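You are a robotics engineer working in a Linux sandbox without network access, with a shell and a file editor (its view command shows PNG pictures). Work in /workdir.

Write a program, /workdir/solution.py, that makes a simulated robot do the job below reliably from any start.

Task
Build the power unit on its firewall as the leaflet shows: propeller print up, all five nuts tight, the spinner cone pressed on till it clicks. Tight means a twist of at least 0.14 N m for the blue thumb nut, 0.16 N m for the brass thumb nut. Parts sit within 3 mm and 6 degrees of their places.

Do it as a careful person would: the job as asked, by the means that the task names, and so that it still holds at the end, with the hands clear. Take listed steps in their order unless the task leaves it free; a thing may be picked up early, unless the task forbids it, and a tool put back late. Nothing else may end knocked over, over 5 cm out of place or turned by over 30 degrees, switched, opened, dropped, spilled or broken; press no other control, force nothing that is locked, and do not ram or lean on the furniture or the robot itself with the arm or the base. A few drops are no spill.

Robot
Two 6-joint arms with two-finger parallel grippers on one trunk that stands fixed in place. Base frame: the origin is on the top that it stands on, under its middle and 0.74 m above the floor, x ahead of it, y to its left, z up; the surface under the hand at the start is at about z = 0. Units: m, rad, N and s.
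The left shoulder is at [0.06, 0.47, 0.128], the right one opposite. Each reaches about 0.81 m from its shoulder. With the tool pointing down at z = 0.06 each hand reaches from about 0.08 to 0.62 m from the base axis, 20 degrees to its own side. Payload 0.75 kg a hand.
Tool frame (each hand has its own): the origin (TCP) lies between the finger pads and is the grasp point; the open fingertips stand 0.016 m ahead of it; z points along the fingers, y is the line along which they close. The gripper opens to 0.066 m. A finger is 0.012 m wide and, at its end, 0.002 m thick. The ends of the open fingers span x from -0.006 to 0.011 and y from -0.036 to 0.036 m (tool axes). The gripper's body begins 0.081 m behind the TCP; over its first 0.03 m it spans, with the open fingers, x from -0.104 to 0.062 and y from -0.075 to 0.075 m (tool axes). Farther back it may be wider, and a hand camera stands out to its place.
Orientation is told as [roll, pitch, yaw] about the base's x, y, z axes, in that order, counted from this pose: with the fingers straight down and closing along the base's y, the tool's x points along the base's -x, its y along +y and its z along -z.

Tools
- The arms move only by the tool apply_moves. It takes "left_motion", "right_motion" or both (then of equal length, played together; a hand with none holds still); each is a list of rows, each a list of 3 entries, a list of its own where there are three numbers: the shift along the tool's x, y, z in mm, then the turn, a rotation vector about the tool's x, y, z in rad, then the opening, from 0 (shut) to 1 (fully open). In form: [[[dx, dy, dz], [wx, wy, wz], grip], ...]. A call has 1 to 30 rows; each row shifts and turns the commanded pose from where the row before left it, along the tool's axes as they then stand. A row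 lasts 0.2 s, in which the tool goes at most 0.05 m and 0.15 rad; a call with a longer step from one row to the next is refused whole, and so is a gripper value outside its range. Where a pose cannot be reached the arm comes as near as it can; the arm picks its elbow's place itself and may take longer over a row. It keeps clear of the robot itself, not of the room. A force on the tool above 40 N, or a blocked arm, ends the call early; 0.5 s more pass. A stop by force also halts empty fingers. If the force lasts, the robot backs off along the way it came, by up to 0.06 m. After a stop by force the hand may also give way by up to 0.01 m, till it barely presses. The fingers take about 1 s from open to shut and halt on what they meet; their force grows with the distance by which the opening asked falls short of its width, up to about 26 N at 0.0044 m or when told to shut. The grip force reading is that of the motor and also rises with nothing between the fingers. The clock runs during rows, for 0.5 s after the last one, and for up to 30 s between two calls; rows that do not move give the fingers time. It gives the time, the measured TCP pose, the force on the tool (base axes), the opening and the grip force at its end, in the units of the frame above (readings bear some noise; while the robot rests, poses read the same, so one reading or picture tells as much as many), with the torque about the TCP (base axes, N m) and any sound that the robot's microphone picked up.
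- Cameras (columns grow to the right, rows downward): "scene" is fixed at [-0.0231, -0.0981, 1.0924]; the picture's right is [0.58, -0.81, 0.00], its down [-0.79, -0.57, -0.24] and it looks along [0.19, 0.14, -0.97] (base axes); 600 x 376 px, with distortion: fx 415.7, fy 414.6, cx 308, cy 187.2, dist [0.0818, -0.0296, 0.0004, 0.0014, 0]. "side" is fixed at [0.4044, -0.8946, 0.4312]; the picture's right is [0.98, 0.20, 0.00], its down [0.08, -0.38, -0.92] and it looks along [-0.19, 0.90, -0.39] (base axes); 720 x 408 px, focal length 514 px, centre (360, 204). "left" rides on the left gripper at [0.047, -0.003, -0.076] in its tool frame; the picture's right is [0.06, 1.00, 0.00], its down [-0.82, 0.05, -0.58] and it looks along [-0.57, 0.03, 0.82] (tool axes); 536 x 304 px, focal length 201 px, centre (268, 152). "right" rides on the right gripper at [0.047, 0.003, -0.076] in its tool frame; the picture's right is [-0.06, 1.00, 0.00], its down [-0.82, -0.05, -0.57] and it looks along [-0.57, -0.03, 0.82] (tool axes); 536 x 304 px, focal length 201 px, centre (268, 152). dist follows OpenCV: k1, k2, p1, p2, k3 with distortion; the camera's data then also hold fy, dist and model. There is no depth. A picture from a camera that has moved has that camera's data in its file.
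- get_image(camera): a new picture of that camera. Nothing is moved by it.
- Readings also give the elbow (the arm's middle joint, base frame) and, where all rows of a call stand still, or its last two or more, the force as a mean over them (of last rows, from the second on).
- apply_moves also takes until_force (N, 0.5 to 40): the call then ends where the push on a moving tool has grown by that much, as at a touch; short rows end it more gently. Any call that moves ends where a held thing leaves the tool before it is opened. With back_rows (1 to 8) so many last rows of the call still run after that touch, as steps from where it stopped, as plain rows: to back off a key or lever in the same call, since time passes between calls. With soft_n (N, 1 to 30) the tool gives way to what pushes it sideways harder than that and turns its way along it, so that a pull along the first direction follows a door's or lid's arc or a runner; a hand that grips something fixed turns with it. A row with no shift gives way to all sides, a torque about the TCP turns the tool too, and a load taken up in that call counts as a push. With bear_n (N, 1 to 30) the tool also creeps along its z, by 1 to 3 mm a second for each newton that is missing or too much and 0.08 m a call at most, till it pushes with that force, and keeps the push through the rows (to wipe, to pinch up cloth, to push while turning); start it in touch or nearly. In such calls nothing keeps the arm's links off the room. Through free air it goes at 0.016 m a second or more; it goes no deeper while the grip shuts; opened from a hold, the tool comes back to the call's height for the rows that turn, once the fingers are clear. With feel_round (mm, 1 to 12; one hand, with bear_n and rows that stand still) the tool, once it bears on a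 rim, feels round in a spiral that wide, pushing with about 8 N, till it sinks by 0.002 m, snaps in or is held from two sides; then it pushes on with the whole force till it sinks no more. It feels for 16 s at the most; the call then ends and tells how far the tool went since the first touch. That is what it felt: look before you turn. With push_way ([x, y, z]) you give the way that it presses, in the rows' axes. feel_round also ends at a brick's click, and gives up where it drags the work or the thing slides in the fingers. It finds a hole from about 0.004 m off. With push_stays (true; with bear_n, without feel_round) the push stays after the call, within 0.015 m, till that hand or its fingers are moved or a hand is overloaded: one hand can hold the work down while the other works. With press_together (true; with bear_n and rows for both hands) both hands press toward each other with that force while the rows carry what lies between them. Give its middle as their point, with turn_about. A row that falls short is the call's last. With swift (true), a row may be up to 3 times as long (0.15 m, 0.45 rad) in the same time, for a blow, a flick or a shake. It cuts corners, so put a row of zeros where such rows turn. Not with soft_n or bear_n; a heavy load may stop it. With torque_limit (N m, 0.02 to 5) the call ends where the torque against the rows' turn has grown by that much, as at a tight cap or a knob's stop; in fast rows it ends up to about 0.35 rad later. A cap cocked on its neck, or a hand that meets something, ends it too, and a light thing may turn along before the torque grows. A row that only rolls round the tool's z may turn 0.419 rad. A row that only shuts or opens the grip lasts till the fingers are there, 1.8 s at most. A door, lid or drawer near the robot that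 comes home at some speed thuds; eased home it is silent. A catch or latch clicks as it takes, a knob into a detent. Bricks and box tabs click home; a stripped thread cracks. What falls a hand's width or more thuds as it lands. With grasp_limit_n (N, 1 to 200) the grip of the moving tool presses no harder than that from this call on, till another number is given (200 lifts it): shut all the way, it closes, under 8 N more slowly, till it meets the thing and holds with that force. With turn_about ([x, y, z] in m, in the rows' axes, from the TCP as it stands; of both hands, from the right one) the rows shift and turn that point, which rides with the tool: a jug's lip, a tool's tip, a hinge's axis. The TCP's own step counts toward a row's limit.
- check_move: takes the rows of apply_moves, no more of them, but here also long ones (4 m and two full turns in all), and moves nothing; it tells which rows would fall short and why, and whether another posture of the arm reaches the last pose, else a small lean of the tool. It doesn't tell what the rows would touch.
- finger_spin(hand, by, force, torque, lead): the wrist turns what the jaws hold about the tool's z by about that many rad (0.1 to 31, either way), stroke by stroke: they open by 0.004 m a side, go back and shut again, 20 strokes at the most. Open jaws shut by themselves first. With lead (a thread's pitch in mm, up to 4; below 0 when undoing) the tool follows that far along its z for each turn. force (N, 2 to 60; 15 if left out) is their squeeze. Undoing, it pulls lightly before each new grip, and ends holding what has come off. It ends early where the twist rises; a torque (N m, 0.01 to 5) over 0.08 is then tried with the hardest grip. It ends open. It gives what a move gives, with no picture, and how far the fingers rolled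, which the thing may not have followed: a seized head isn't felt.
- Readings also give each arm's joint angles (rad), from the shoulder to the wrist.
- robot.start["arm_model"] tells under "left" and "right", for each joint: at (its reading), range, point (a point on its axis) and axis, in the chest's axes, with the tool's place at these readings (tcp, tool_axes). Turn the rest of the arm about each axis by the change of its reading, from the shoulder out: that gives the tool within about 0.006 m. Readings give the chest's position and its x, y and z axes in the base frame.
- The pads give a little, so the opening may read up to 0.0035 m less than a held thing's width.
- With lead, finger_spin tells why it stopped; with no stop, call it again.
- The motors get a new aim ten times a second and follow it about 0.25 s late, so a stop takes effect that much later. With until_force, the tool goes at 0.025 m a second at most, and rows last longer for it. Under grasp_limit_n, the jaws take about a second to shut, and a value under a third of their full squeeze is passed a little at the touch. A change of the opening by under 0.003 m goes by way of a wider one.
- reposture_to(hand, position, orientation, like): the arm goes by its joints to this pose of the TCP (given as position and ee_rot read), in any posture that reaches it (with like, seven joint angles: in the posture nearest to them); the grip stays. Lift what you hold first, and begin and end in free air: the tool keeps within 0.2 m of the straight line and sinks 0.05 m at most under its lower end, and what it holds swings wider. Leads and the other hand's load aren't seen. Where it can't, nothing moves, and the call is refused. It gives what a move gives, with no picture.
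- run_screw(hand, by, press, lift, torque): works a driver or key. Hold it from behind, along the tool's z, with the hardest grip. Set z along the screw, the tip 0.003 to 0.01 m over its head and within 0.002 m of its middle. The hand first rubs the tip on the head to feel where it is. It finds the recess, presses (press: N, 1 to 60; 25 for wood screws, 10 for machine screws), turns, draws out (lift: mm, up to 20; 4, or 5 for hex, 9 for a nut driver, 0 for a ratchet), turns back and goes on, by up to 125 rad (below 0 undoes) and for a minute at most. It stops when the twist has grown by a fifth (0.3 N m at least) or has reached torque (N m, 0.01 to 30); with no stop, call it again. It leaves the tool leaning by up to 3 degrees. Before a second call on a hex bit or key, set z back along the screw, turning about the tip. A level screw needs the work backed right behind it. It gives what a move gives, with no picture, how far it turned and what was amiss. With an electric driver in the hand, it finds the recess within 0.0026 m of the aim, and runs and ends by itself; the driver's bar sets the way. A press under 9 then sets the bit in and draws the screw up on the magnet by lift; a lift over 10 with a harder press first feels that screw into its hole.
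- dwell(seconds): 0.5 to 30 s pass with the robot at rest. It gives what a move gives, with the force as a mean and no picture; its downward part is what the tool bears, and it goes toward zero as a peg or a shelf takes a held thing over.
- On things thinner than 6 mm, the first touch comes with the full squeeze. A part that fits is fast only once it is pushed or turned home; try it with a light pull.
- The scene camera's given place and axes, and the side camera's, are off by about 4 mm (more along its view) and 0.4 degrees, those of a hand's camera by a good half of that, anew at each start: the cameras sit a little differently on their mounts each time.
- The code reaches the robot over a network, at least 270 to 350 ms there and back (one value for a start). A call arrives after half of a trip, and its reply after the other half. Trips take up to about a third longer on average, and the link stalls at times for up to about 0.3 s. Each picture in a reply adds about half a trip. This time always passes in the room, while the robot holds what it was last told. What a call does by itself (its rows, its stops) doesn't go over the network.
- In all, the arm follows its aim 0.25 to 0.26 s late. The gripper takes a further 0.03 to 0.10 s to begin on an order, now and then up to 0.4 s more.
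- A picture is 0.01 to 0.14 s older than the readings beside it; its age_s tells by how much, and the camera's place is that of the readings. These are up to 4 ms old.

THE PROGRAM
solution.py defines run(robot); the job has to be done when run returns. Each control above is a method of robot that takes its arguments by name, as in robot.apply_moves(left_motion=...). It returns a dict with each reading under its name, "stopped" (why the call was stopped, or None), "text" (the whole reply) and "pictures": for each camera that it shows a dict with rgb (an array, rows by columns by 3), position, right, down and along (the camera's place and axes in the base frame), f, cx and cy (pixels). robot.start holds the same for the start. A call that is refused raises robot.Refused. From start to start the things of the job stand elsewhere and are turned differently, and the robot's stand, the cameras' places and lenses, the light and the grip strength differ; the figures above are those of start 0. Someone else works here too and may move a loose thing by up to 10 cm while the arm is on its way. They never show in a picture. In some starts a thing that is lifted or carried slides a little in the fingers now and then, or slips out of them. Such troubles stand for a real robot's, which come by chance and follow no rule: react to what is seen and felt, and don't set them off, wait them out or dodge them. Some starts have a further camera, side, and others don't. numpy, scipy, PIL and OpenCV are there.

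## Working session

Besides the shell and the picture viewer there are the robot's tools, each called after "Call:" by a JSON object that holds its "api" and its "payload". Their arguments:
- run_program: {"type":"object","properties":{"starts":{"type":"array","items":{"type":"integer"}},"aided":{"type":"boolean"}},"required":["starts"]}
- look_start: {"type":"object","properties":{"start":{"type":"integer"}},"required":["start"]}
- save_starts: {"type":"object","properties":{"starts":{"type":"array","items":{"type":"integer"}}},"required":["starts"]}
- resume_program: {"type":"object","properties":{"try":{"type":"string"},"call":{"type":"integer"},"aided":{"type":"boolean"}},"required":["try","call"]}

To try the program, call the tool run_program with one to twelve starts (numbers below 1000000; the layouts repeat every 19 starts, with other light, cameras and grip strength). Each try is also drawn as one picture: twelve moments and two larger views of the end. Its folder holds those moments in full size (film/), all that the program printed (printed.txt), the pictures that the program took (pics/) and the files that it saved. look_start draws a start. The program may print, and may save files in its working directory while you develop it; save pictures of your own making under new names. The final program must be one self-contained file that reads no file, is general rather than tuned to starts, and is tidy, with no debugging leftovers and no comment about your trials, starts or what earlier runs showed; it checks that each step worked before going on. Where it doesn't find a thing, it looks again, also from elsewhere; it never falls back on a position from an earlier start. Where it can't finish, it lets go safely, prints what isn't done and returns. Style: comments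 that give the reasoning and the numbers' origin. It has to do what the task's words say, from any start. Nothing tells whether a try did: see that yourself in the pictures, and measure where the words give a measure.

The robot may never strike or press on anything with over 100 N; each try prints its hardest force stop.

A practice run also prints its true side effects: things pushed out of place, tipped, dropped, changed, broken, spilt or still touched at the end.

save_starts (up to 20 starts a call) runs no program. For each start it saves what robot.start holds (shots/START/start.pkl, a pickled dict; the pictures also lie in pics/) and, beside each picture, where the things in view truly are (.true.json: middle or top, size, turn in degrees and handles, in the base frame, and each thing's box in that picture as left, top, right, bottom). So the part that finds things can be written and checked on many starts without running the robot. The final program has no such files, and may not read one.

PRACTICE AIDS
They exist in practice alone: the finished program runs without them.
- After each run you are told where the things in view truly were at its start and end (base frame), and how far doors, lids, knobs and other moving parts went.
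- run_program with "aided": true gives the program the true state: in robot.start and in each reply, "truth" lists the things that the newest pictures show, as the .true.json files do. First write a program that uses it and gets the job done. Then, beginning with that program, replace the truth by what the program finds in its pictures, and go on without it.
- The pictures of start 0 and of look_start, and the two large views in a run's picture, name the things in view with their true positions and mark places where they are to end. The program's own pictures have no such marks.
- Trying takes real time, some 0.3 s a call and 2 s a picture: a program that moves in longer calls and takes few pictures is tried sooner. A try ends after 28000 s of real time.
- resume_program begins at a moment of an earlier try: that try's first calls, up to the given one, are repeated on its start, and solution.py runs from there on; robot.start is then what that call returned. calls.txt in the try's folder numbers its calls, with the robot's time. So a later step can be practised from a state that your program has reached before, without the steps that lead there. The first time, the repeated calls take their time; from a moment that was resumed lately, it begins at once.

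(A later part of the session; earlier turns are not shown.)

```bash
cd /workdir; ls -la . runs/002_start0 runs/002_start0/*/ | head -90; cut -c1-900 runs/002_start0/printed.txt | head -50; cat runs/002_start0/calls.txt | cut -c1-200
```

```text
.:
total 32
drwxr-xr-x  7 agent agent 4096 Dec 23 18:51 .
drwxr-xr-x 22 root  root  4096 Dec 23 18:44 ..
drwxr-xr-x  2 agent agent 4096 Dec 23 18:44 pics
drwxr-xr-x  3 agent agent 4096 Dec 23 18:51 runs
drwxr-xr-x 21 agent agent 4096 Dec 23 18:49 shots
-rw-r--r--  1 agent agent 2361 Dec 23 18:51 solution.py
drwxr-xr-x  3 agent agent 4096 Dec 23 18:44 start0
drwxr-xr-x  2 agent agent 4096 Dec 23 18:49 v

runs/002_start0:
total 1384
drwxr-xr-x 4 agent agent    4096 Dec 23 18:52 .
drwxr-xr-x 3 agent agent    4096 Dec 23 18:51 ..
-rw-r--r-- 1 agent agent     615 Jan  1  1970 calls.txt
drwxr-xr-x 2 agent agent    4096 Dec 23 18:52 film
-rw-r--r-- 1 agent agent 1375043 Jan  1  1970 film.png
-rw-r--r-- 1 agent agent       2 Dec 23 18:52 out.txt
drwxr-xr-x 2 agent agent    4096 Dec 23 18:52 pics
-rw-r--r-- 1 agent agent    8530 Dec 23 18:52 printed.txt
-rw-r--r-- 1 agent agent    2361 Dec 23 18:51 solution.py

runs/002_start0/film/:
total 3236
drwxr-xr-x 2 agent agent   4096 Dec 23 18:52 .
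drwxr-xr-x 4 agent agent   4096 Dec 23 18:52 ..
-rw-r--r-- 1 agent agent 283612 Jan  1  1970 00_0s.png
-rw-r--r-- 1 agent agent 264547 Jan  1  1970 01_7s.png
-rw-r--r-- 1 agent agent 264547 Jan  1  1970 02_7s.png
-rw-r--r-- 1 agent agent 262499 Jan  1  1970 03_12s.png
-rw-r--r-- 1 agent agent 262499 Jan  1  1970 04_12s.png
-rw-r--r-- 1 agent agent 265042 Jan  1  1970 05_18s.png
-rw-r--r-- 1 agent agent 265042 Jan  1  1970 06_18s.png
-rw-r--r-- 1 agent agent 273254 Jan  1  1970 07_25s.png
-rw-r--r-- 1 agent agent 273254 Jan  1  1970 08_25s.png
-rw-r--r-- 1 agent agent 288896 Jan  1  1970 09_29s.png
-rw-r--r-- 1 agent agent 288896 Jan  1  1970 10_29s.png
-rw-r--r-- 1 agent agent 289014 Jan  1  1970 11_30s.png

runs/002_start0/pics/:
total 5064
drwxr-xr-x 2 agent agent   4096 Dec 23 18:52 .
drwxr-xr-x 4 agent agent   4096 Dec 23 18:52 ..
-rw-r--r-- 1 agent agent    195 Jan  1  1970 000_left.json
-rw-r--r-- 1 agent agent 273347 Jan  1  1970 000_left.png
-rw-r--r-- 1 agent agent    200 Jan  1  1970 000_right.json
-rw-r--r-- 1 agent agent 262907 Jan  1  1970 000_right.png
-rw-r--r-- 1 agent agent    277 Jan  1  1970 000_scene.json
-rw-r--r-- 1 agent agent 350571 Jan  1  1970 000_scene.png
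-rw-r--r-- 1 agent agent    198 Jan  1  1970 000_side.json
-rw-r--r-- 1 agent agent 445122 Jan  1  1970 000_side.png
-rw-r--r-- 1 agent agent    198 Jan  1  1970 008_left.json
-rw-r--r-- 1 agent agent 272734 Jan  1  1970 008_left.png
-rw-r--r-- 1 agent agent    199 Jan  1  1970 010_left.json
-rw-r--r-- 1 agent agent 273301 Jan  1  1970 010_left.png
-rw-r--r-- 1 agent agent    199 Jan  1  1970 012_left.json
-rw-r--r-- 1 agent agent 274618 Jan  1  1970 012_left.png
-rw-r--r-- 1 agent agent    197 Jan  1  1970 015_left.json
-rw-r--r-- 1 agent agent 275131 Jan  1  1970 015_left.png
-rw-r--r-- 1 agent agent    197 Jan  1  1970 017_left.json
-rw-r--r-- 1 agent agent 268680 Jan  1  1970 017_left.png
-rw-r--r-- 1 agent agent    197 Jan  1  1970 019_left.json
-rw-r--r-- 1 agent agent 273519 Jan  1  1970 019_left.png
-rw-r--r-- 1 agent agent    198 Jan  1  1970 022_left.json
-rw-r--r-- 1 agent agent 274256 Jan  1  1970 022_left.png
-rw-r--r-- 1 agent agent    196 Jan  1  1970 024_left.json
-rw-r--r-- 1 agent agent 266697 Jan  1  1970 024_left.png
-rw-r--r-- 1 agent agent    199 Jan  1  1970 026_right.json
-rw-r--r-- 1 agent agent 253858 Jan  1  1970 026_right.png
-rw-r--r-- 1 agent agent    200 Jan  1  1970 029_right.json
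-rw-r--r-- 1 agent agent 250435 Jan  1  1970 029_right.png
-rw-r--r-- 1 agent agent    201 Jan  1  1970 032_right.json
-rw-r--r-- 1 agent agent 252175 Jan  1  1970 032_right.png
-rw-r--r-- 1 agent agent    277 Jan  1  1970 033_scene.json
-rw-r--r-- 1 agent agent 352532 Jan  1  1970 033_scene.png
-rw-r--r-- 1 agent agent    198 Jan  1  1970 034_side.json
-rw-r--r-- 1 agent agent 452102 Jan  1  1970 034_side.png
/workdir/runs/002_start0 ['.link', 'solution.py', 'printed.txt', 'pics'] ['Refused', 'start']
dict_keys(['stopped', 'text', 't', 'left_position', 'left_ee_rot', 'left_force', 'left_torque', 'left_opening', 'left_grasp_force', 'left_joint angles', 'left_elbow', 'right_position', 'right_ee_rot', 'right_force', 'right_torque', 'right_opening', 'right_grasp_force', 'right_joint angles', 'right_elbow', 'chest position', 'chest axes', 'truth', 'pictures', 'arm_model'])
[{'name': 'motor spacer', 'centre': [0.246, 0.132, 0.025], 'size': [0.013, 0.013, 0.025], 'yaw': 102.0, 'tilt': 0, 'foot_top_z': [0.012, 0.037]}, {'name': 'motor spacer', 'centre': [0.29, 0.3, 0.025], 'size': [0.013, 0.013, 0.025], 'yaw': 58.0, 'tilt': 0, 'foot_top_z': [0.012, 0.037]}, {'name': 'motor spacer', 'centre': [0.3, 0.368, 0.025], 'size': [0.013, 0.013, 0.025], 'yaw': -179.0, 'tilt': 0, 'foot_top_z': [0.012, 0.037]}, {'name': 'motor spacer', 'centre': [0.17, 0.372, 0.025], 'size': [0.013, 0.013, 0.025], 'yaw': 148.0, 'tilt': 0, 'foot_top_z': [0.012, 0.037]}, {'name': 'electric motor', 'centre': [0.345, 0.21, 0.051], 'size': [0.09, 0.09, 0.078], 'yaw': -168.0, 'tilt': 0, 'foot_top_z': [0.012, 0.09]}, {'name': 'spinner backplate', 'centre': [0.217, -0.16, 0.024], 'size': [0.051, 0.051, 0.004], 'yaw': -90.0, 'tilt': 0, 'foot_top_z': [0.022, 0.026]}, {'name': 'wooden propeller', 'c
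go right [0.35, -0.3, 0.25] -> [0.3518, -0.2972, 0.2469] [-0.004, 0.016, 0.002] [7.3, 4.8, 3.8] 1.7 None [] 1.69
t: 1.7
left_position: [0.3114, 0.1695, 0.2292]
left_ee_rot: [0.009, 0.007, 0.0]
left_force: [-0.7, 0.6, -1.3]
left_torque: [-0.06, -0.13, 0.0]
left_opening: 0.0659
left_grasp_force: 0.0
left_joint angles: [0.874, 0.117, 0.0, 1.421, 0.0, 1.616, 0.874]
left_elbow: [0.12, 0.3981, 0.4189]
right_position: [0.3518, -0.2972, 0.2469]
right_ee_rot: [-0.004, 0.016, 0.002]
right_force: [7.3, 4.8, 3.8]
right_torque: [-0.11, 0.08, -0.04]
right_opening: 0.0659
right_grasp_force: 0.1
right_joint angles: [0.532, -0.056, 0.0, 1.574, 0.005, 1.639, 0.531]
right_elbow: [0.0969, -0.4479, 0.4312]
right joints allow a turn about the tool's z of: [2.443, -3.491]
chest position: [0.0001, 0.0, 0.128]
chest axes: [[1.0, 0.0, 0.0], [0.0, 1.0, 0.0], [0.0, 0.0, 1.0]]
[0.3518, -0.2989, 0.2466] 2.7
[0.3517, -0.299, 0.2465] 3.7
[0.3516, -0.2991, 0.2465] 4.6
{'stopped': None, 'text': 'every row is in reach', 'every row is in reach': '', 'truth': [{'name': 'motor spacer', 'centre': [0.246, 0.132, 0.025], 'size': [0.013, 0.013, 0.025], 'yaw': 102.0, 'tilt': 0, 'foot_top_z': [0.012, 0.037]}, {'name': 'motor spacer', 'centre': [0.29, 0.3, 0.025], 'size': [0.013, 0.013, 0.025], 'yaw': 58.0, 'tilt': 0, 'foot_top_z': [0.012, 0.037]}, {'name': 'motor spacer', 'centre': [0.3, 0.368, 0.025], 'size': [0.013, 0.013, 0.025], 'yaw': -179.0, 'tilt': 0, 'foot_top_z': [0.012, 0.037]}, {'name': 'motor spacer', 'centre': [0.17, 0.372, 0.025], 'size': [0.013, 0.013, 0.025], 'yaw': 148.0, 'tilt': 0, 'foot_top_z': [0.012, 0.037]}, {'name': 'electric motor', 'centre': [0.345, 0.21, 0.051], 'size': [0.09, 0.09, 0.078], 'yaw': -168.0, 'tilt': 0, 'foot_top_z': [0.012, 0.09]}, {'name': 'spinner backplate', 'centre': [0.217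, -0.16, 0.024], 'size': [0.051, 0.051, 0.004]
go left [0.4, 0.08, 0.22] -> [0.3983, 0.0836, 0.2201] [0.009, -0.513, -0.005] [-5.1, 10.5, -2.9] 6.8 None [] 1.98
pic ['stopped', 'text', 'taken', 'truth', 'pictures'] ['left'] 1.76 None
taken
go left [0.52, 0.09, 0.2] -> [0.5158, 0.0901, 0.1987] [0.005, -0.601, -0.002] [-9.2, 10.4, -3.1] 8.8 None [] 1.53
pic ['stopped', 'text', 'taken', 'truth', 'pictures'] ['left'] 1.09 None
go left [0.52, -0.05, 0.2] -> [0.5196, 0.0325, 0.2001] [0.002, -0.609, 0.0] [-4.9, 5.3, -0.8] 10.5 None [] 1.37
pic ['stopped', 'text', 'taken', 'truth', 'pictures'] ['left'] 1.08 None
go left [0.46, -0.05, 0.13] -> [0.4612, 0.0325, 0.1118] [0.028, -0.419, -0.007] [9.9, -14.6, 2.1] 12.4 None [] 1.56
pic ['stopped', 'text', 'taken', 'truth', 'pictures'] ['left'] 1.73 None
go left [0.46, 0.09, 0.13] -> [0.4574, 0.17, 0.1183] [0.01, -0.419, 0.002] [7.5, -7.7, 1.3] 14.4 None [] 1.57
pic ['stopped', 'text', 'taken', 'truth', 'pictures'] ['left'] 1.09 None
go left [0.33, -0.01, 0.16] -> [0.3276, 0.0762, 0.16] [-0.004, -0.004, 0.002] [-6.6, 10.2, -3.9] 16.8 None [] 1.93
pic ['stopped', 'text', 'taken', 'truth', 'pictures'] ['left'] 1.16 None
go left [0.33, -0.01, 0.11] -> [0.3296, 0.0725, 0.1173] [-0.009, -0.007, 0.002] [1.7, -1.9, 3.7] 18.4 None [] 1.22
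pic ['stopped', 'text', 'taken', 'truth', 'pictures'] ['left'] 1.9 None
go left [0.33, 0.21, 0.15] -> [0.3303, 0.2896, 0.1461] [-0.003, 0.006, 0.002] [6.4, -4.5, 0.9] 20.8 None [] 2.17
pic ['stopped', 'text', 'taken', 'truth', 'pictures'] ['left'] 1.06 None
go right [0.4, -0.27, 0.07] -> [0.3999, -0.2685, 0.0785] [0.014, -0.01, 0.0] [2.1, 0.9, 3.6] 23.0 None [] 2.08
pic ['stopped', 'text', 'taken', 'truth', 'pictures'] ['right'] 1.18 None
go right [0.22, -0.2, 0.07] -> [0.2215, -0.1993, 0.0665] [-0.01, 0.005, -0.003] [4.0, 7.7, -1.2] 25.2 None [] 1.72
pic ['stopped', 'text', 'taken', 'truth', 'pictures'] ['right'] 1.54 None
go right [0.22, -0.2, 0.14] -> [0.2178, -0.2033, 0.1315] [-0.016, 0.008, -0.002] [-0.5, 0.3, -5.7] 26.8 None [] 1.15
1 1.7 s apply_moves
2 2.7 s apply_moves
3 3.7 s apply_moves
4 4.6 s apply_moves
5 4.9 s check_move
6 6.8 s apply_moves
7 7.1 s get_image
8 8.8 s apply_moves
9 9.1 s get_image
10 10.5 s apply_moves
11 10.8 s get_image
12 12.4 s apply_moves
13 12.7 s get_image
14 14.4 s apply_moves
15 14.7 s get_image
16 16.8 s apply_moves
17 17.1 s get_image
18 18.4 s apply_moves
19 18.6 s get_image
20 20.8 s apply_moves
21 21.1 s get_image
22 23.0 s apply_moves
23 23.2 s get_image
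24 25.2 s apply_moves
25 25.4 s get_image
26 26.8 s apply_moves
27 28.8 s apply_moves
28 29.0 s get_image
29 29.4 s get_image
30 29.9 s get_image
```

View /workdir/runs/002_start0/film.png

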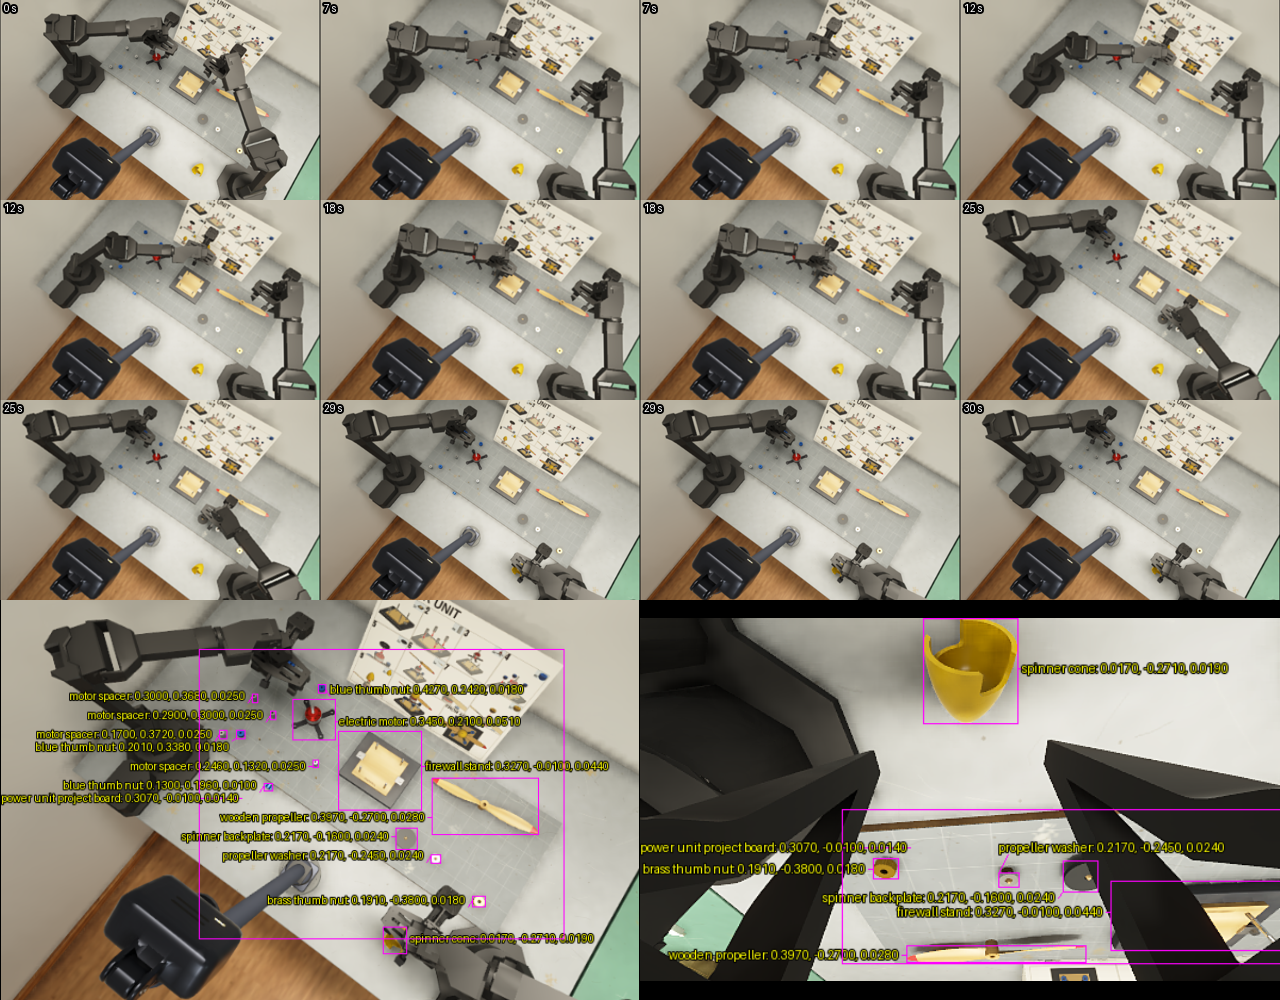

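```bash
cd /workdir; cat > mont.py <<'EOF'
import sys,cv2,numpy as np
def mont(files,out,cols=2,scale=1.5,rot=False,crop=None):
    ims=[]
    for f in files:
        im=cv2.imread(f) if isinstance(f,str) else f
        if crop: im=im[crop[1]:crop[3],crop[0]:crop[2]]
        if rot: im=im[::-1,::-1]
        im=cv2.resize(im,None,fx=scale,fy=scale,interpolation=cv2.INTER_CUBIC)
        if isinstance(f,str): cv2.putText(im,f.split('/')[-1][:-4],(3,14),0,0.5,(0,0,255),1)
        ims.append(im)
    h=max(i.shape[0] for i in ims); w=max(i.shape[1] for i in ims)
    ims=[np.pad(i,((0,h-i.shape[0]),(0,w-i.shape[1]),(0,0))) for i in ims]
    while len(ims)%cols: ims.append(ims[0]*0)
    cv2.imwrite(out,np.vstack([np.hstack(ims[i:i+cols]) for i in range(0,len(ims),cols)]))
if __name__=='__main__':
    import argparse
    a=argparse.ArgumentParser(); a.add_argument('f',nargs='+'); a.add_argument('-o',default='v/m.png'); a.add_argument('-c',type=int,default=2); a.add_argument('-s',type=float,default=1.5); a.add_argument('-r',action='store_true'); a.add_argument('--crop',type=lambda s:[int(x) for x in s.split(',')])
    a=a.parse_args(); mont(a.f,a.o,a.c,a.s,a.r,a.crop)
EOF
P=runs/002_start0/pics; python3 mont.py $P/0{08,10,12,15}_left.png -r -s 1.6
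```

```text
(no output)
```

View /workdir/v/m.png

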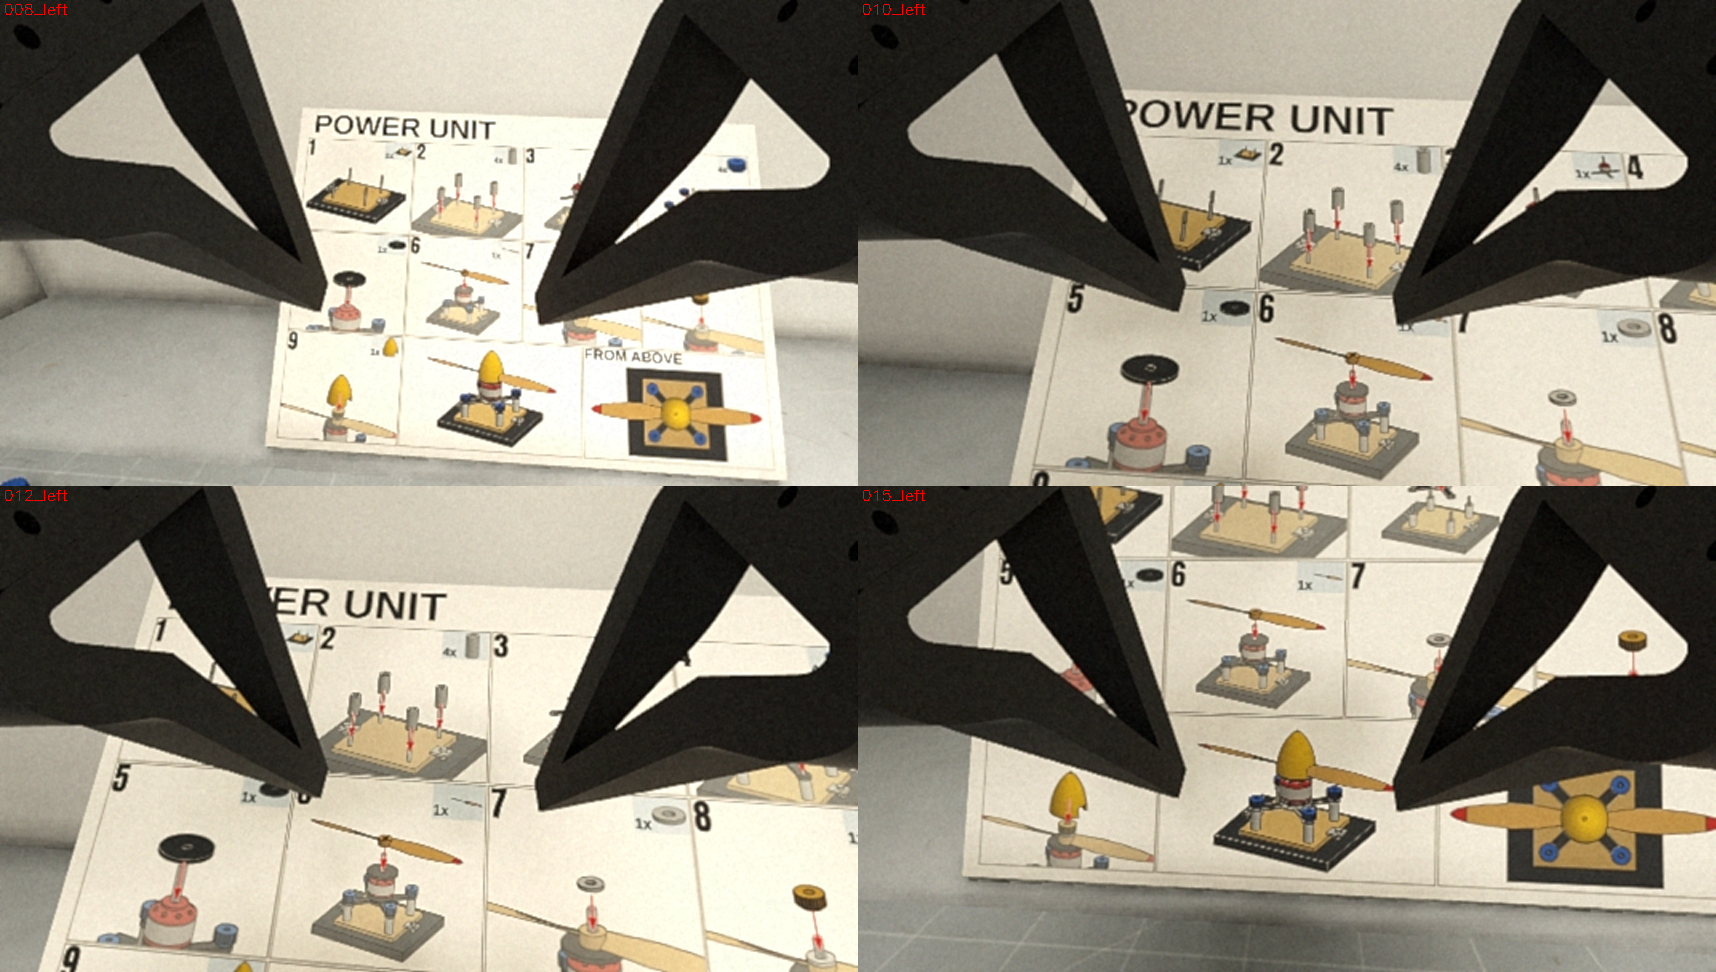

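```bash
cd /workdir; P=runs/002_start0/pics; python3 mont.py $P/0{19,22,24}_left.png $P/0{26,29,32}_right.png -s 1.7 --crop 0,0,536,200
```

```text
(no output)
```

View /workdir/v/m.png

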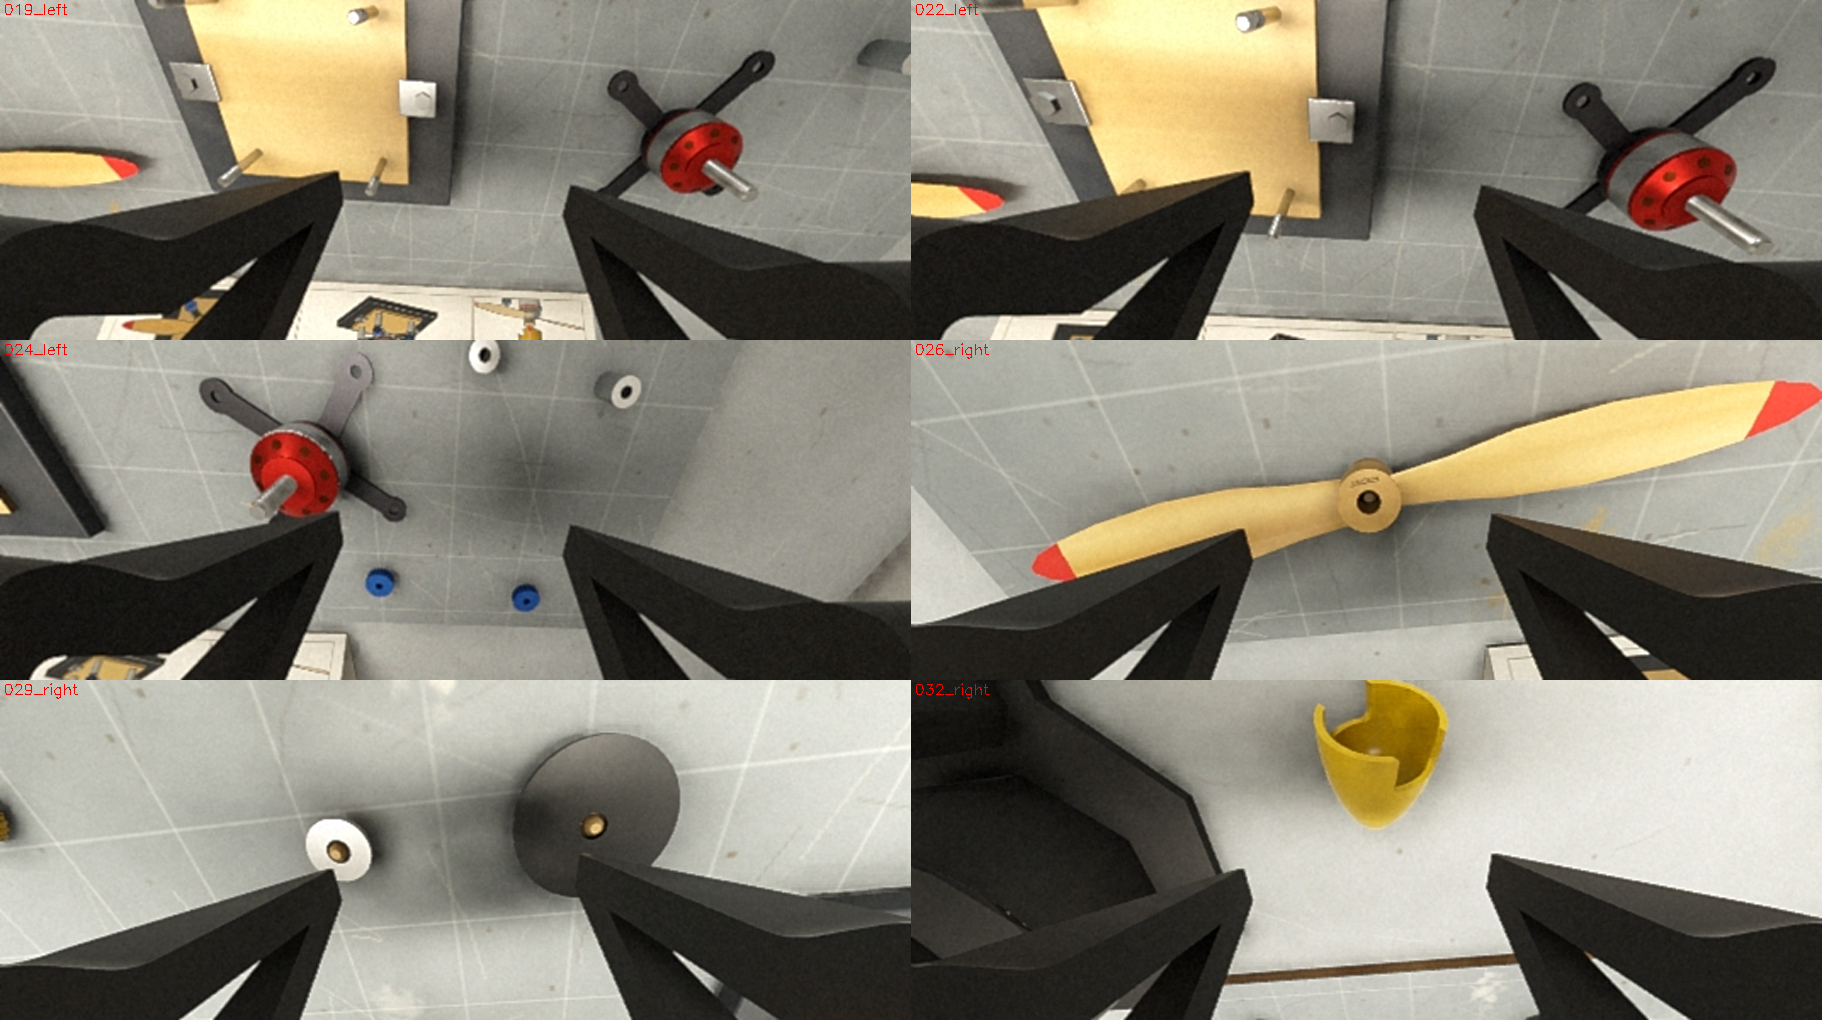

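```bash
cd /workdir; mkdir -p dev; cat > dev/kin.py <<'EOF'
import numpy as np
from scipy.spatial.transform import Rotation as Rot
DOWN=np.diag([-1.,1,-1])
def rotv(v): return Rot.from_rotvec(v).as_matrix()
def vec(R): return Rot.from_matrix(R).as_rotvec()
def Rz(a): return rotv([0,0,np.radians(a)])
def Ry(a): return rotv([0,np.radians(a),0])
def Rx(a): return rotv([np.radians(a),0,0])
def T(p,R=np.eye(3)):
    M=np.eye(4); M[:3,:3]=R; M[:3,3]=p; return M
def inv(M): return T(-M[:3,:3].T@M[:3,3],M[:3,:3].T)
def read_pose(r,h): return T(r[h+'_position'],Rot.from_euler('xyz',r[h+'_ee_rot']).as_matrix()@DOWN)
J6=[0,1,3,4,5,6]
class Kin:
    def __init__(s,start,h):
        m=start['arm_model'][h]
        c=np.array([0,0,0.128])
        s.at=np.array(m['at'])[J6]; s.pt=np.array(m['point'])[J6]+c; s.ax=np.array(m['axis'])[J6]
        s.ax/=np.linalg.norm(s.ax,axis=1)[:,None]
        s.rng=np.array(m['range'])[J6]
        s.M=T(np.array(m['tcp'])+c,Rot.from_matrix(np.array(m['tool_axes']).T).as_matrix())
    def chain(s,q):
        G=np.eye(4); P=[];A=[]
        for i in range(6):
            P.append(G[:3,:3]@s.pt[i]+G[:3,3]); A.append(G[:3,:3]@s.ax[i])
            R=rotv(s.ax[i]*(q[i]-s.at[i])); G=G@T(s.pt[i]-R@s.pt[i],R)
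        return G@s.M,np.array(P),np.array(A)
    def fk(s,q): return s.chain(q)[0]
    def jac(s,q):
        M,P,A=s.chain(q); return np.vstack([np.cross(A,M[:3,3]-P).T,A.T])
    def ik(s,M,q):
        q=np.array(q,float)
        for _ in range(60):
            F=s.fk(q); e=np.r_[M[:3,3]-F[:3,3],vec(M[:3,:3]@F[:3,:3].T)]
            if np.abs(e).max()<1e-7: break
            J=s.jac(q); d=J.T@np.linalg.solve(J@J.T+1e-6*np.eye(6),e)
            q+=d*min(1,0.3/np.abs(d).max())
        return q
def rows(A,B,g,step=0.04,astep=0.13,n=1):
    p,R,p1,R1=A[:3,3],A[:3,:3],B[:3,3],B[:3,:3]
    w=vec(R.T@R1)
    n=max(n,int(np.ceil(max(np.linalg.norm(p1-p)/step,np.linalg.norm(w)/astep))))
    return [[list(map(float,(R@rotv(w*i/n)).T@(p1-p)/n*1000)),list(map(float,w/n)),g] for i in range(n)]
EOF
cat > solution.py <<'EOF'
import sys; sys.path.insert(0,'/workdir/dev')
from kin import *
import pickle,time
def run(robot):
    st=robot.start
    H=('left','right')
    cmd={h:read_pose(st,h) for h in H}
    log=[('start',st)]
    stand=[t for t in st['truth'] if t['name']=='firewall stand'][0]['centre']
    def go(tg,g=1,extra=1,**kw):
        n=max(len(rows(cmd[h],tg[h],g,**kw)) for h in tg)
        kw['n']=n
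        a={h+'_motion':rows(cmd[h],tg[h],g,**kw)+[[[0,0,0],[0,0,0],g]]*extra for h in tg}
        r=robot.apply_moves(**a)
        cmd.update(tg)
        r.pop('truth',0)
        log.append(('move',dict(cmd),r))
        if r['stopped']: print(r['stopped'])
        return r
    def pic(h):
        r=robot.get_image(camera=h); log.append(('pic',h,r['pictures'][h]))
    rng=np.random.default_rng(0)
    S={'left':np.array([.06,.47]),'right':np.array([.06,-.47])}
    def P(h,x,y,z,yaw=0,pitch=0,roll=0):
        sg=1 if h=='left' else -1
        return T([x,sg*y,z],Rz(sg*yaw)@Ry(pitch)@Rx(sg*roll)@DOWN)
    poses=[(0.3,0.25,0.22,0),(0.3,0.25,0.13,0),(0.3,0.25,0.13,-45),(0.3,0.25,0.13,-90),(0.3,0.25,0.13,-135),(0.3,0.25,0.13,-45),(0.3,0.25,0.13,45),(0.2,0.35,0.13,0),(0.2,0.2,0.13,0),(0.15,0.18,0.13,-30),(0.45,0.35,0.13,-60),(0.42,0.22,0.13,-90),(0.33,0.38,0.13,-60),(0.3,0.3,0.18,0,25),(0.3,0.3,0.18,0,-15),(0.3,0.3,0.18,0,0,20),(0.3,0.3,0.18,0,0,-20),(0.3,0.3,0.3,0,15)]
    for p in poses:
        go({h:P(h,*p) for h in H})
        for h in H: pic(h)
    go({h:P(h,0.3,0.3,0.2) for h in H})
    for h in H:
        sg=1 if h=='left' else -1
        x,y=stand[0],sg*stand[1]
        for dx,dy,z,yaw,pit in [(0,0.03,0.2,0,0),(-0.02,0.03,0.14,0,0),(0,0.03,0.12,-50,0),(-0.03,0.03,0.11,-90,0),(0.0,0.04,0.13,-50,20)]:
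            go({h:P(h,x+dx,y+dy,z,yaw,pit)}); pic(h)
        go({h:P(h,0.3,0.3,0.2)})
    # small steps
    base={h:P(h,0.3,0.17,0.14,-50) for h in H}
    go(base)
    for ax in range(3):
        for v in [2,4,6,8,10,14,18,16,14,12,10,8,4,0,-4,0]:
            d=np.zeros(3); d[ax]=v/1000
            go({h:T(d)@base[h] for h in H})
    for h in H: pic(h)
    pickle.dump(log,open('log.pkl','wb'))
EOF
```

```text
(no output)
```

Call:
{"api": "run_program", "payload": {"starts": [0,3,8,11], "aided": true}}

```text
start 0: the program ran to its end; ended at 149 s after 128 calls; force stops 0; side effects: none; picture: runs/003_start0/film.png
truly, at the start (base frame, m): motor spacer middle [0.246, 0.132, 0.025], turned 102.0 degrees; motor spacer middle [0.29, 0.3, 0.025], turned 58.0 degrees; motor spacer middle [0.3, 0.368, 0.025], turned -179.0 degrees; motor spacer middle [0.17, 0.372, 0.025], turned 148.0 degrees; electric motor middle [0.345, 0.21, 0.051], turned -168.0 degrees; spinner backplate middle [0.217, -0.16, 0.024], turned -90.0 degrees; wooden propeller middle [0.397, -0.27, 0.028], turned -84.0 degrees; propeller washer middle [0.217, -0.245, 0.024], turned -90.0 degrees; blue thumb nut middle [0.13, 0.196, 0.01], turned 91.0 degrees; blue thumb nut middle [0.201, 0.338, 0.018], turned -13.0 degrees; blue thumb nut middle [0.436, 0.349, 0.018], turned 168.0 degrees; blue thumb nut middle [0.427, 0.242, 0.018], turned -144.0 degrees; brass thumb nut middle [0.191, -0.38, 0.018], turned 14.0 degrees; spinner cone middle [0.017, -0.271, 0.019], turned 56.0 degrees; firewall stand middle [0.327, -0.01, 0.044], turned -90.0 degrees; power unit project board middle [0.307, -0.01, 0.014], turned -90.0 degrees
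truly, at the end (base frame, m): motor spacer middle [0.246, 0.132, 0.025], turned 102.0 degrees; motor spacer middle [0.29, 0.3, 0.025], turned 58.0 degrees; motor spacer middle [0.3, 0.368, 0.025], turned -179.0 degrees; motor spacer middle [0.17, 0.372, 0.025], turned 148.0 degrees; electric motor middle [0.345, 0.21, 0.051], turned -168.0 degrees; spinner backplate middle [0.217, -0.16, 0.024], turned -90.0 degrees; wooden propeller middle [0.397, -0.27, 0.028], turned -84.0 degrees; propeller washer middle [0.217, -0.245, 0.024], turned -90.0 degrees; blue thumb nut middle [0.13, 0.196, 0.01], turned 91.0 degrees; blue thumb nut middle [0.201, 0.338, 0.018], turned -13.0 degrees; blue thumb nut middle [0.436, 0.349, 0.018], turned 168.0 degrees; blue thumb nut middle [0.427, 0.242, 0.018], turned -144.0 degrees; brass thumb nut middle [0.191, -0.38, 0.018], turned 14.0 degrees; spinner cone middle [0.017, -0.271, 0.019], turned 56.0 degrees; firewall stand middle [0.327, -0.01, 0.044], turned -90.0 degrees; power unit project board middle [0.307, -0.01, 0.014], turned -90.0 degrees

start 3: the program ran to its end; ended at 157 s after 128 calls; force stops 0; side effects: none; picture: runs/003_start3/film.png
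truly, at the start (base frame, m): motor spacer middle [0.146, 0.159, 0.025], turned -66.0 degrees; motor spacer middle [0.297, 0.387, 0.025], turned -163.0 degrees; motor spacer middle [0.167, 0.265, 0.025], turned 176.0 degrees; motor spacer middle [0.428, 0.323, 0.025], turned -157.0 degrees; electric motor middle [0.177, -0.007, 0.051], turned 11.0 degrees; spinner backplate middle [0.217, -0.16, 0.024], turned -90.0 degrees; wooden propeller middle [0.397, -0.27, 0.028], turned -84.0 degrees; propeller washer middle [0.217, -0.245, 0.024], turned -90.0 degrees; blue thumb nut middle [0.356, 0.124, 0.018], turned -73.0 degrees; blue thumb nut middle [0.274, 0.184, 0.018], turned 8.0 degrees; blue thumb nut middle [0.232, 0.357, 0.018], turned -74.0 degrees; blue thumb nut middle [0.467, 0.175, 0.018], turned -70.0 degrees; brass thumb nut middle [0.262, -0.269, 0.018], turned 96.0 degrees; spinner cone middle [0.217, -0.426, 0.04], turned -127.0 degrees; firewall stand middle [0.327, -0.01, 0.044], turned -90.0 degrees; power unit project board middle [0.307, -0.01, 0.014], turned -90.0 degrees
truly, at the end (base frame, m): motor spacer middle [0.146, 0.159, 0.025], turned -66.0 degrees; motor spacer middle [0.297, 0.387, 0.025], turned -163.0 degrees; motor spacer middle [0.167, 0.265, 0.025], turned 176.0 degrees; motor spacer middle [0.428, 0.323, 0.025], turned -157.0 degrees; electric motor middle [0.177, -0.007, 0.051], turned 11.0 degrees; spinner backplate middle [0.217, -0.16, 0.024], turned -90.0 degrees; wooden propeller middle [0.397, -0.27, 0.028], turned -84.0 degrees; propeller washer middle [0.217, -0.245, 0.024], turned -90.0 degrees; blue thumb nut middle [0.356, 0.124, 0.018], turned -73.0 degrees; blue thumb nut middle [0.274, 0.184, 0.018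], turned 8.0 degrees; blue thumb nut middle [0.232, 0.357, 0.018], turned -74.0 degrees; blue thumb nut middle [0.467, 0.175, 0.018], turned -70.0 degrees; brass thumb nut middle [0.262, -0.269, 0.018], turned 96.0 degrees; spinner cone middle [0.217, -0.426, 0.04], turned -127.0 degrees; firewall stand middle [0.327, -0.01, 0.044], turned -90.0 degrees; power unit project board middle [0.307, -0.01, 0.014], turned -90.0 degrees

start 8: the program ran to its end; ended at 162 s after 128 calls; force stops 0; side effects: none; picture: runs/003_start8/film.png
truly, at the start (base frame, m): motor spacer middle [0.201, 0.383, 0.025], turned 170.0 degrees; motor spacer middle [0.148, 0.279, 0.025], turned -151.0 degrees; motor spacer middle [0.206, 0.277, 0.025], turned 85.0 degrees; motor spacer middle [0.2, 0.008, 0.025], turned 157.0 degrees; electric motor middle [0.411, 0.201, 0.051], turned -74.0 degrees; spinner backplate middle [0.217, -0.16, 0.024], turned -90.0 degrees; wooden propeller middle [0.397, -0.27, 0.028], turned -84.0 degrees; propeller washer middle [0.217, -0.245, 0.024], turned -90.0 degrees; blue thumb nut middle [0.411, 0.396, 0.018], turned -55.0 degrees; blue thumb nut middle [0.272, 0.358, 0.018], turned -152.0 degrees; blue thumb nut middle [0.193, 0.103, 0.018], turned 91.0 degrees; blue thumb nut middle [0.282, 0.204, 0.018], turned -101.0 degrees; brass thumb nut middle [0.341, -0.246, 0.018], turned 99.0 degrees; spinner cone middle [0.193, -0.432, 0.04], turned -13.0 degrees; firewall stand middle [0.327, -0.01, 0.044], turned -90.0 degrees; power unit project board middle [0.307, -0.01, 0.014], turned -90.0 degrees
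truly, at the end (base frame, m): motor spacer middle [0.201, 0.383, 0.025], turned 170.0 degrees; motor spacer middle [0.148, 0.279, 0.025], turned -151.0 degrees; motor spacer middle [0.206, 0.277, 0.025], turned 85.0 degrees; motor spacer middle [0.2, 0.008, 0.025], turned 157.0 degrees; electric motor middle [0.411, 0.201, 0.051], turned -74.0 degrees; spinner backplate middle [0.217, -0.16, 0.024], turned -90.0 degrees; wooden propeller middle [0.397, -0.27, 0.028], turned -84.0 degrees; propeller washer middle [0.217, -0.245, 0.024], turned -90.0 degrees; blue thumb nut middle [0.411, 0.396, 0.018], turned -55.0 degrees; blue thumb nut middle [0.272, 0.358, 0.018], turned -152.0 degrees; blue thumb nut middle [0.193, 0.103, 0.018], turned 91.0 degrees; blue thumb nut middle [0.282, 0.204, 0.018], turned -101.0 degrees; brass thumb nut middle [0.341, -0.246, 0.018], turned 99.0 degrees; spinner cone middle [0.193, -0.432, 0.04], turned -13.0 degrees; firewall stand middle [0.327, -0.01, 0.044], turned -90.0 degrees; power unit project board middle [0.307, -0.01, 0.014], turned -90.0 degrees

start 11: the program ran to its end; ended at 161 s after 128 calls; force stops 0; side effects: none; picture: runs/003_start11/film.png
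truly, at the start (base frame, m): motor spacer middle [0.388, 0.216, 0.025], turned -137.0 degrees; motor spacer middle [0.165, 0.268, 0.025], turned -17.0 degrees; motor spacer middle [0.369, 0.375, 0.025], turned -149.0 degrees; motor spacer middle [0.246, 0.367, 0.025], turned 110.0 degrees; electric motor middle [0.468, 0.46, 0.051], turned -20.0 degrees; spinner backplate middle [0.217, -0.11, 0.024], turned -90.0 degrees; wooden propeller middle [0.397, -0.22, 0.028], turned -84.0 degrees; propeller washer middle [0.217, -0.195, 0.024], turned -90.0 degrees; blue thumb nut middle [0.24, 0.183, 0.018], turned 64.0 degrees; blue thumb nut middle [0.276, 0.233, 0.018], turned -17.0 degrees; blue thumb nut middle [0.513, 0.35, 0.006], turned -12.0 degrees; blue thumb nut middle [0.219, 0.416, 0.018], turned -128.0 degrees; brass thumb nut middle [0.24, -0.241, 0.018], turned 78.0 degrees; spinner cone middle [0.322, -0.312, 0.04], turned -77.0 degrees; firewall stand middle [0.327, 0.04, 0.044], turned -90.0 degrees; power unit project board middle [0.307, 0.04, 0.014], turned -90.0 degrees
truly, at the end (base frame, m): motor spacer middle [0.388, 0.216, 0.025], turned -137.0 degrees; motor spacer middle [0.165, 0.268, 0.025], turned -17.0 degrees; motor spacer middle [0.369, 0.375, 0.025], turned -149.0 degrees; motor spacer middle [0.246, 0.367, 0.025], turned 110.0 degrees; electric motor middle [0.468, 0.46, 0.051], turned -20.0 degrees; spinner backplate middle [0.217, -0.11, 0.024], turned -90.0 degrees; wooden propeller middle [0.397, -0.22, 0.028], turned -84.0 degrees; propeller washer middle [0.217, -0.195, 0.024], turned -90.0 degrees; blue thumb nut middle [0.24, 0.183, 0.018], turned 64.0 degrees; blue thumb nut middle [0.276, 0.233, 0.018], turned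 -17.0 degrees; blue thumb nut middle [0.513, 0.35, 0.006], turned -12.0 degrees; blue thumb nut middle [0.219, 0.416, 0.018], turned -128.0 degrees; brass thumb nut middle [0.24, -0.241, 0.018], turned 78.0 degrees; spinner cone middle [0.322, -0.312, 0.04], turned -77.0 degrees; firewall stand middle [0.327, 0.04, 0.044], turned -90.0 degrees; power unit project board middle [0.307, 0.04, 0.014], turned -90.0 degrees
```

```bash
ls -la --time-style=full-iso /workdir/runs/*/{solution.py,printed.txt}
```

```text
-rw-r--r-- 1 agent agent 8530 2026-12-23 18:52:15.862560383 +0000 /workdir/runs/002_start0/printed.txt
-rw-r--r-- 1 agent agent 2361 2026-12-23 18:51:33.466104695 +0000 /workdir/runs/002_start0/solution.py
-rw-r--r-- 1 agent agent    0 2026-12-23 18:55:34.957585421 +0000 /workdir/runs/003_start0/printed.txt
-rw-r--r-- 1 agent agent 2110 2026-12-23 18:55:34.326138919 +0000 /workdir/runs/003_start0/solution.py
-rw-r--r-- 1 agent agent    0 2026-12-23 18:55:31.857574706 +0000 /workdir/runs/003_start11/printed.txt
-rw-r--r-- 1 agent agent 2110 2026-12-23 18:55:31.277488040 +0000 /workdir/runs/003_start11/solution.py
-rw-r--r-- 1 agent agent    0 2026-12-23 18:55:34.208014626 +0000 /workdir/runs/003_start3/printed.txt
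-rw-r--r-- 1 agent agent 2110 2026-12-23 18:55:33.597232002 +0000 /workdir/runs/003_start3/solution.py
-rw-r--r-- 1 agent agent    0 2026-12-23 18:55:37.349112068 +0000 /workdir/runs/003_start8/printed.txt
-rw-r--r-- 1 agent agent 2110 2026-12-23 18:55:36.713754626 +0000 /workdir/runs/003_start8/solution.py
```

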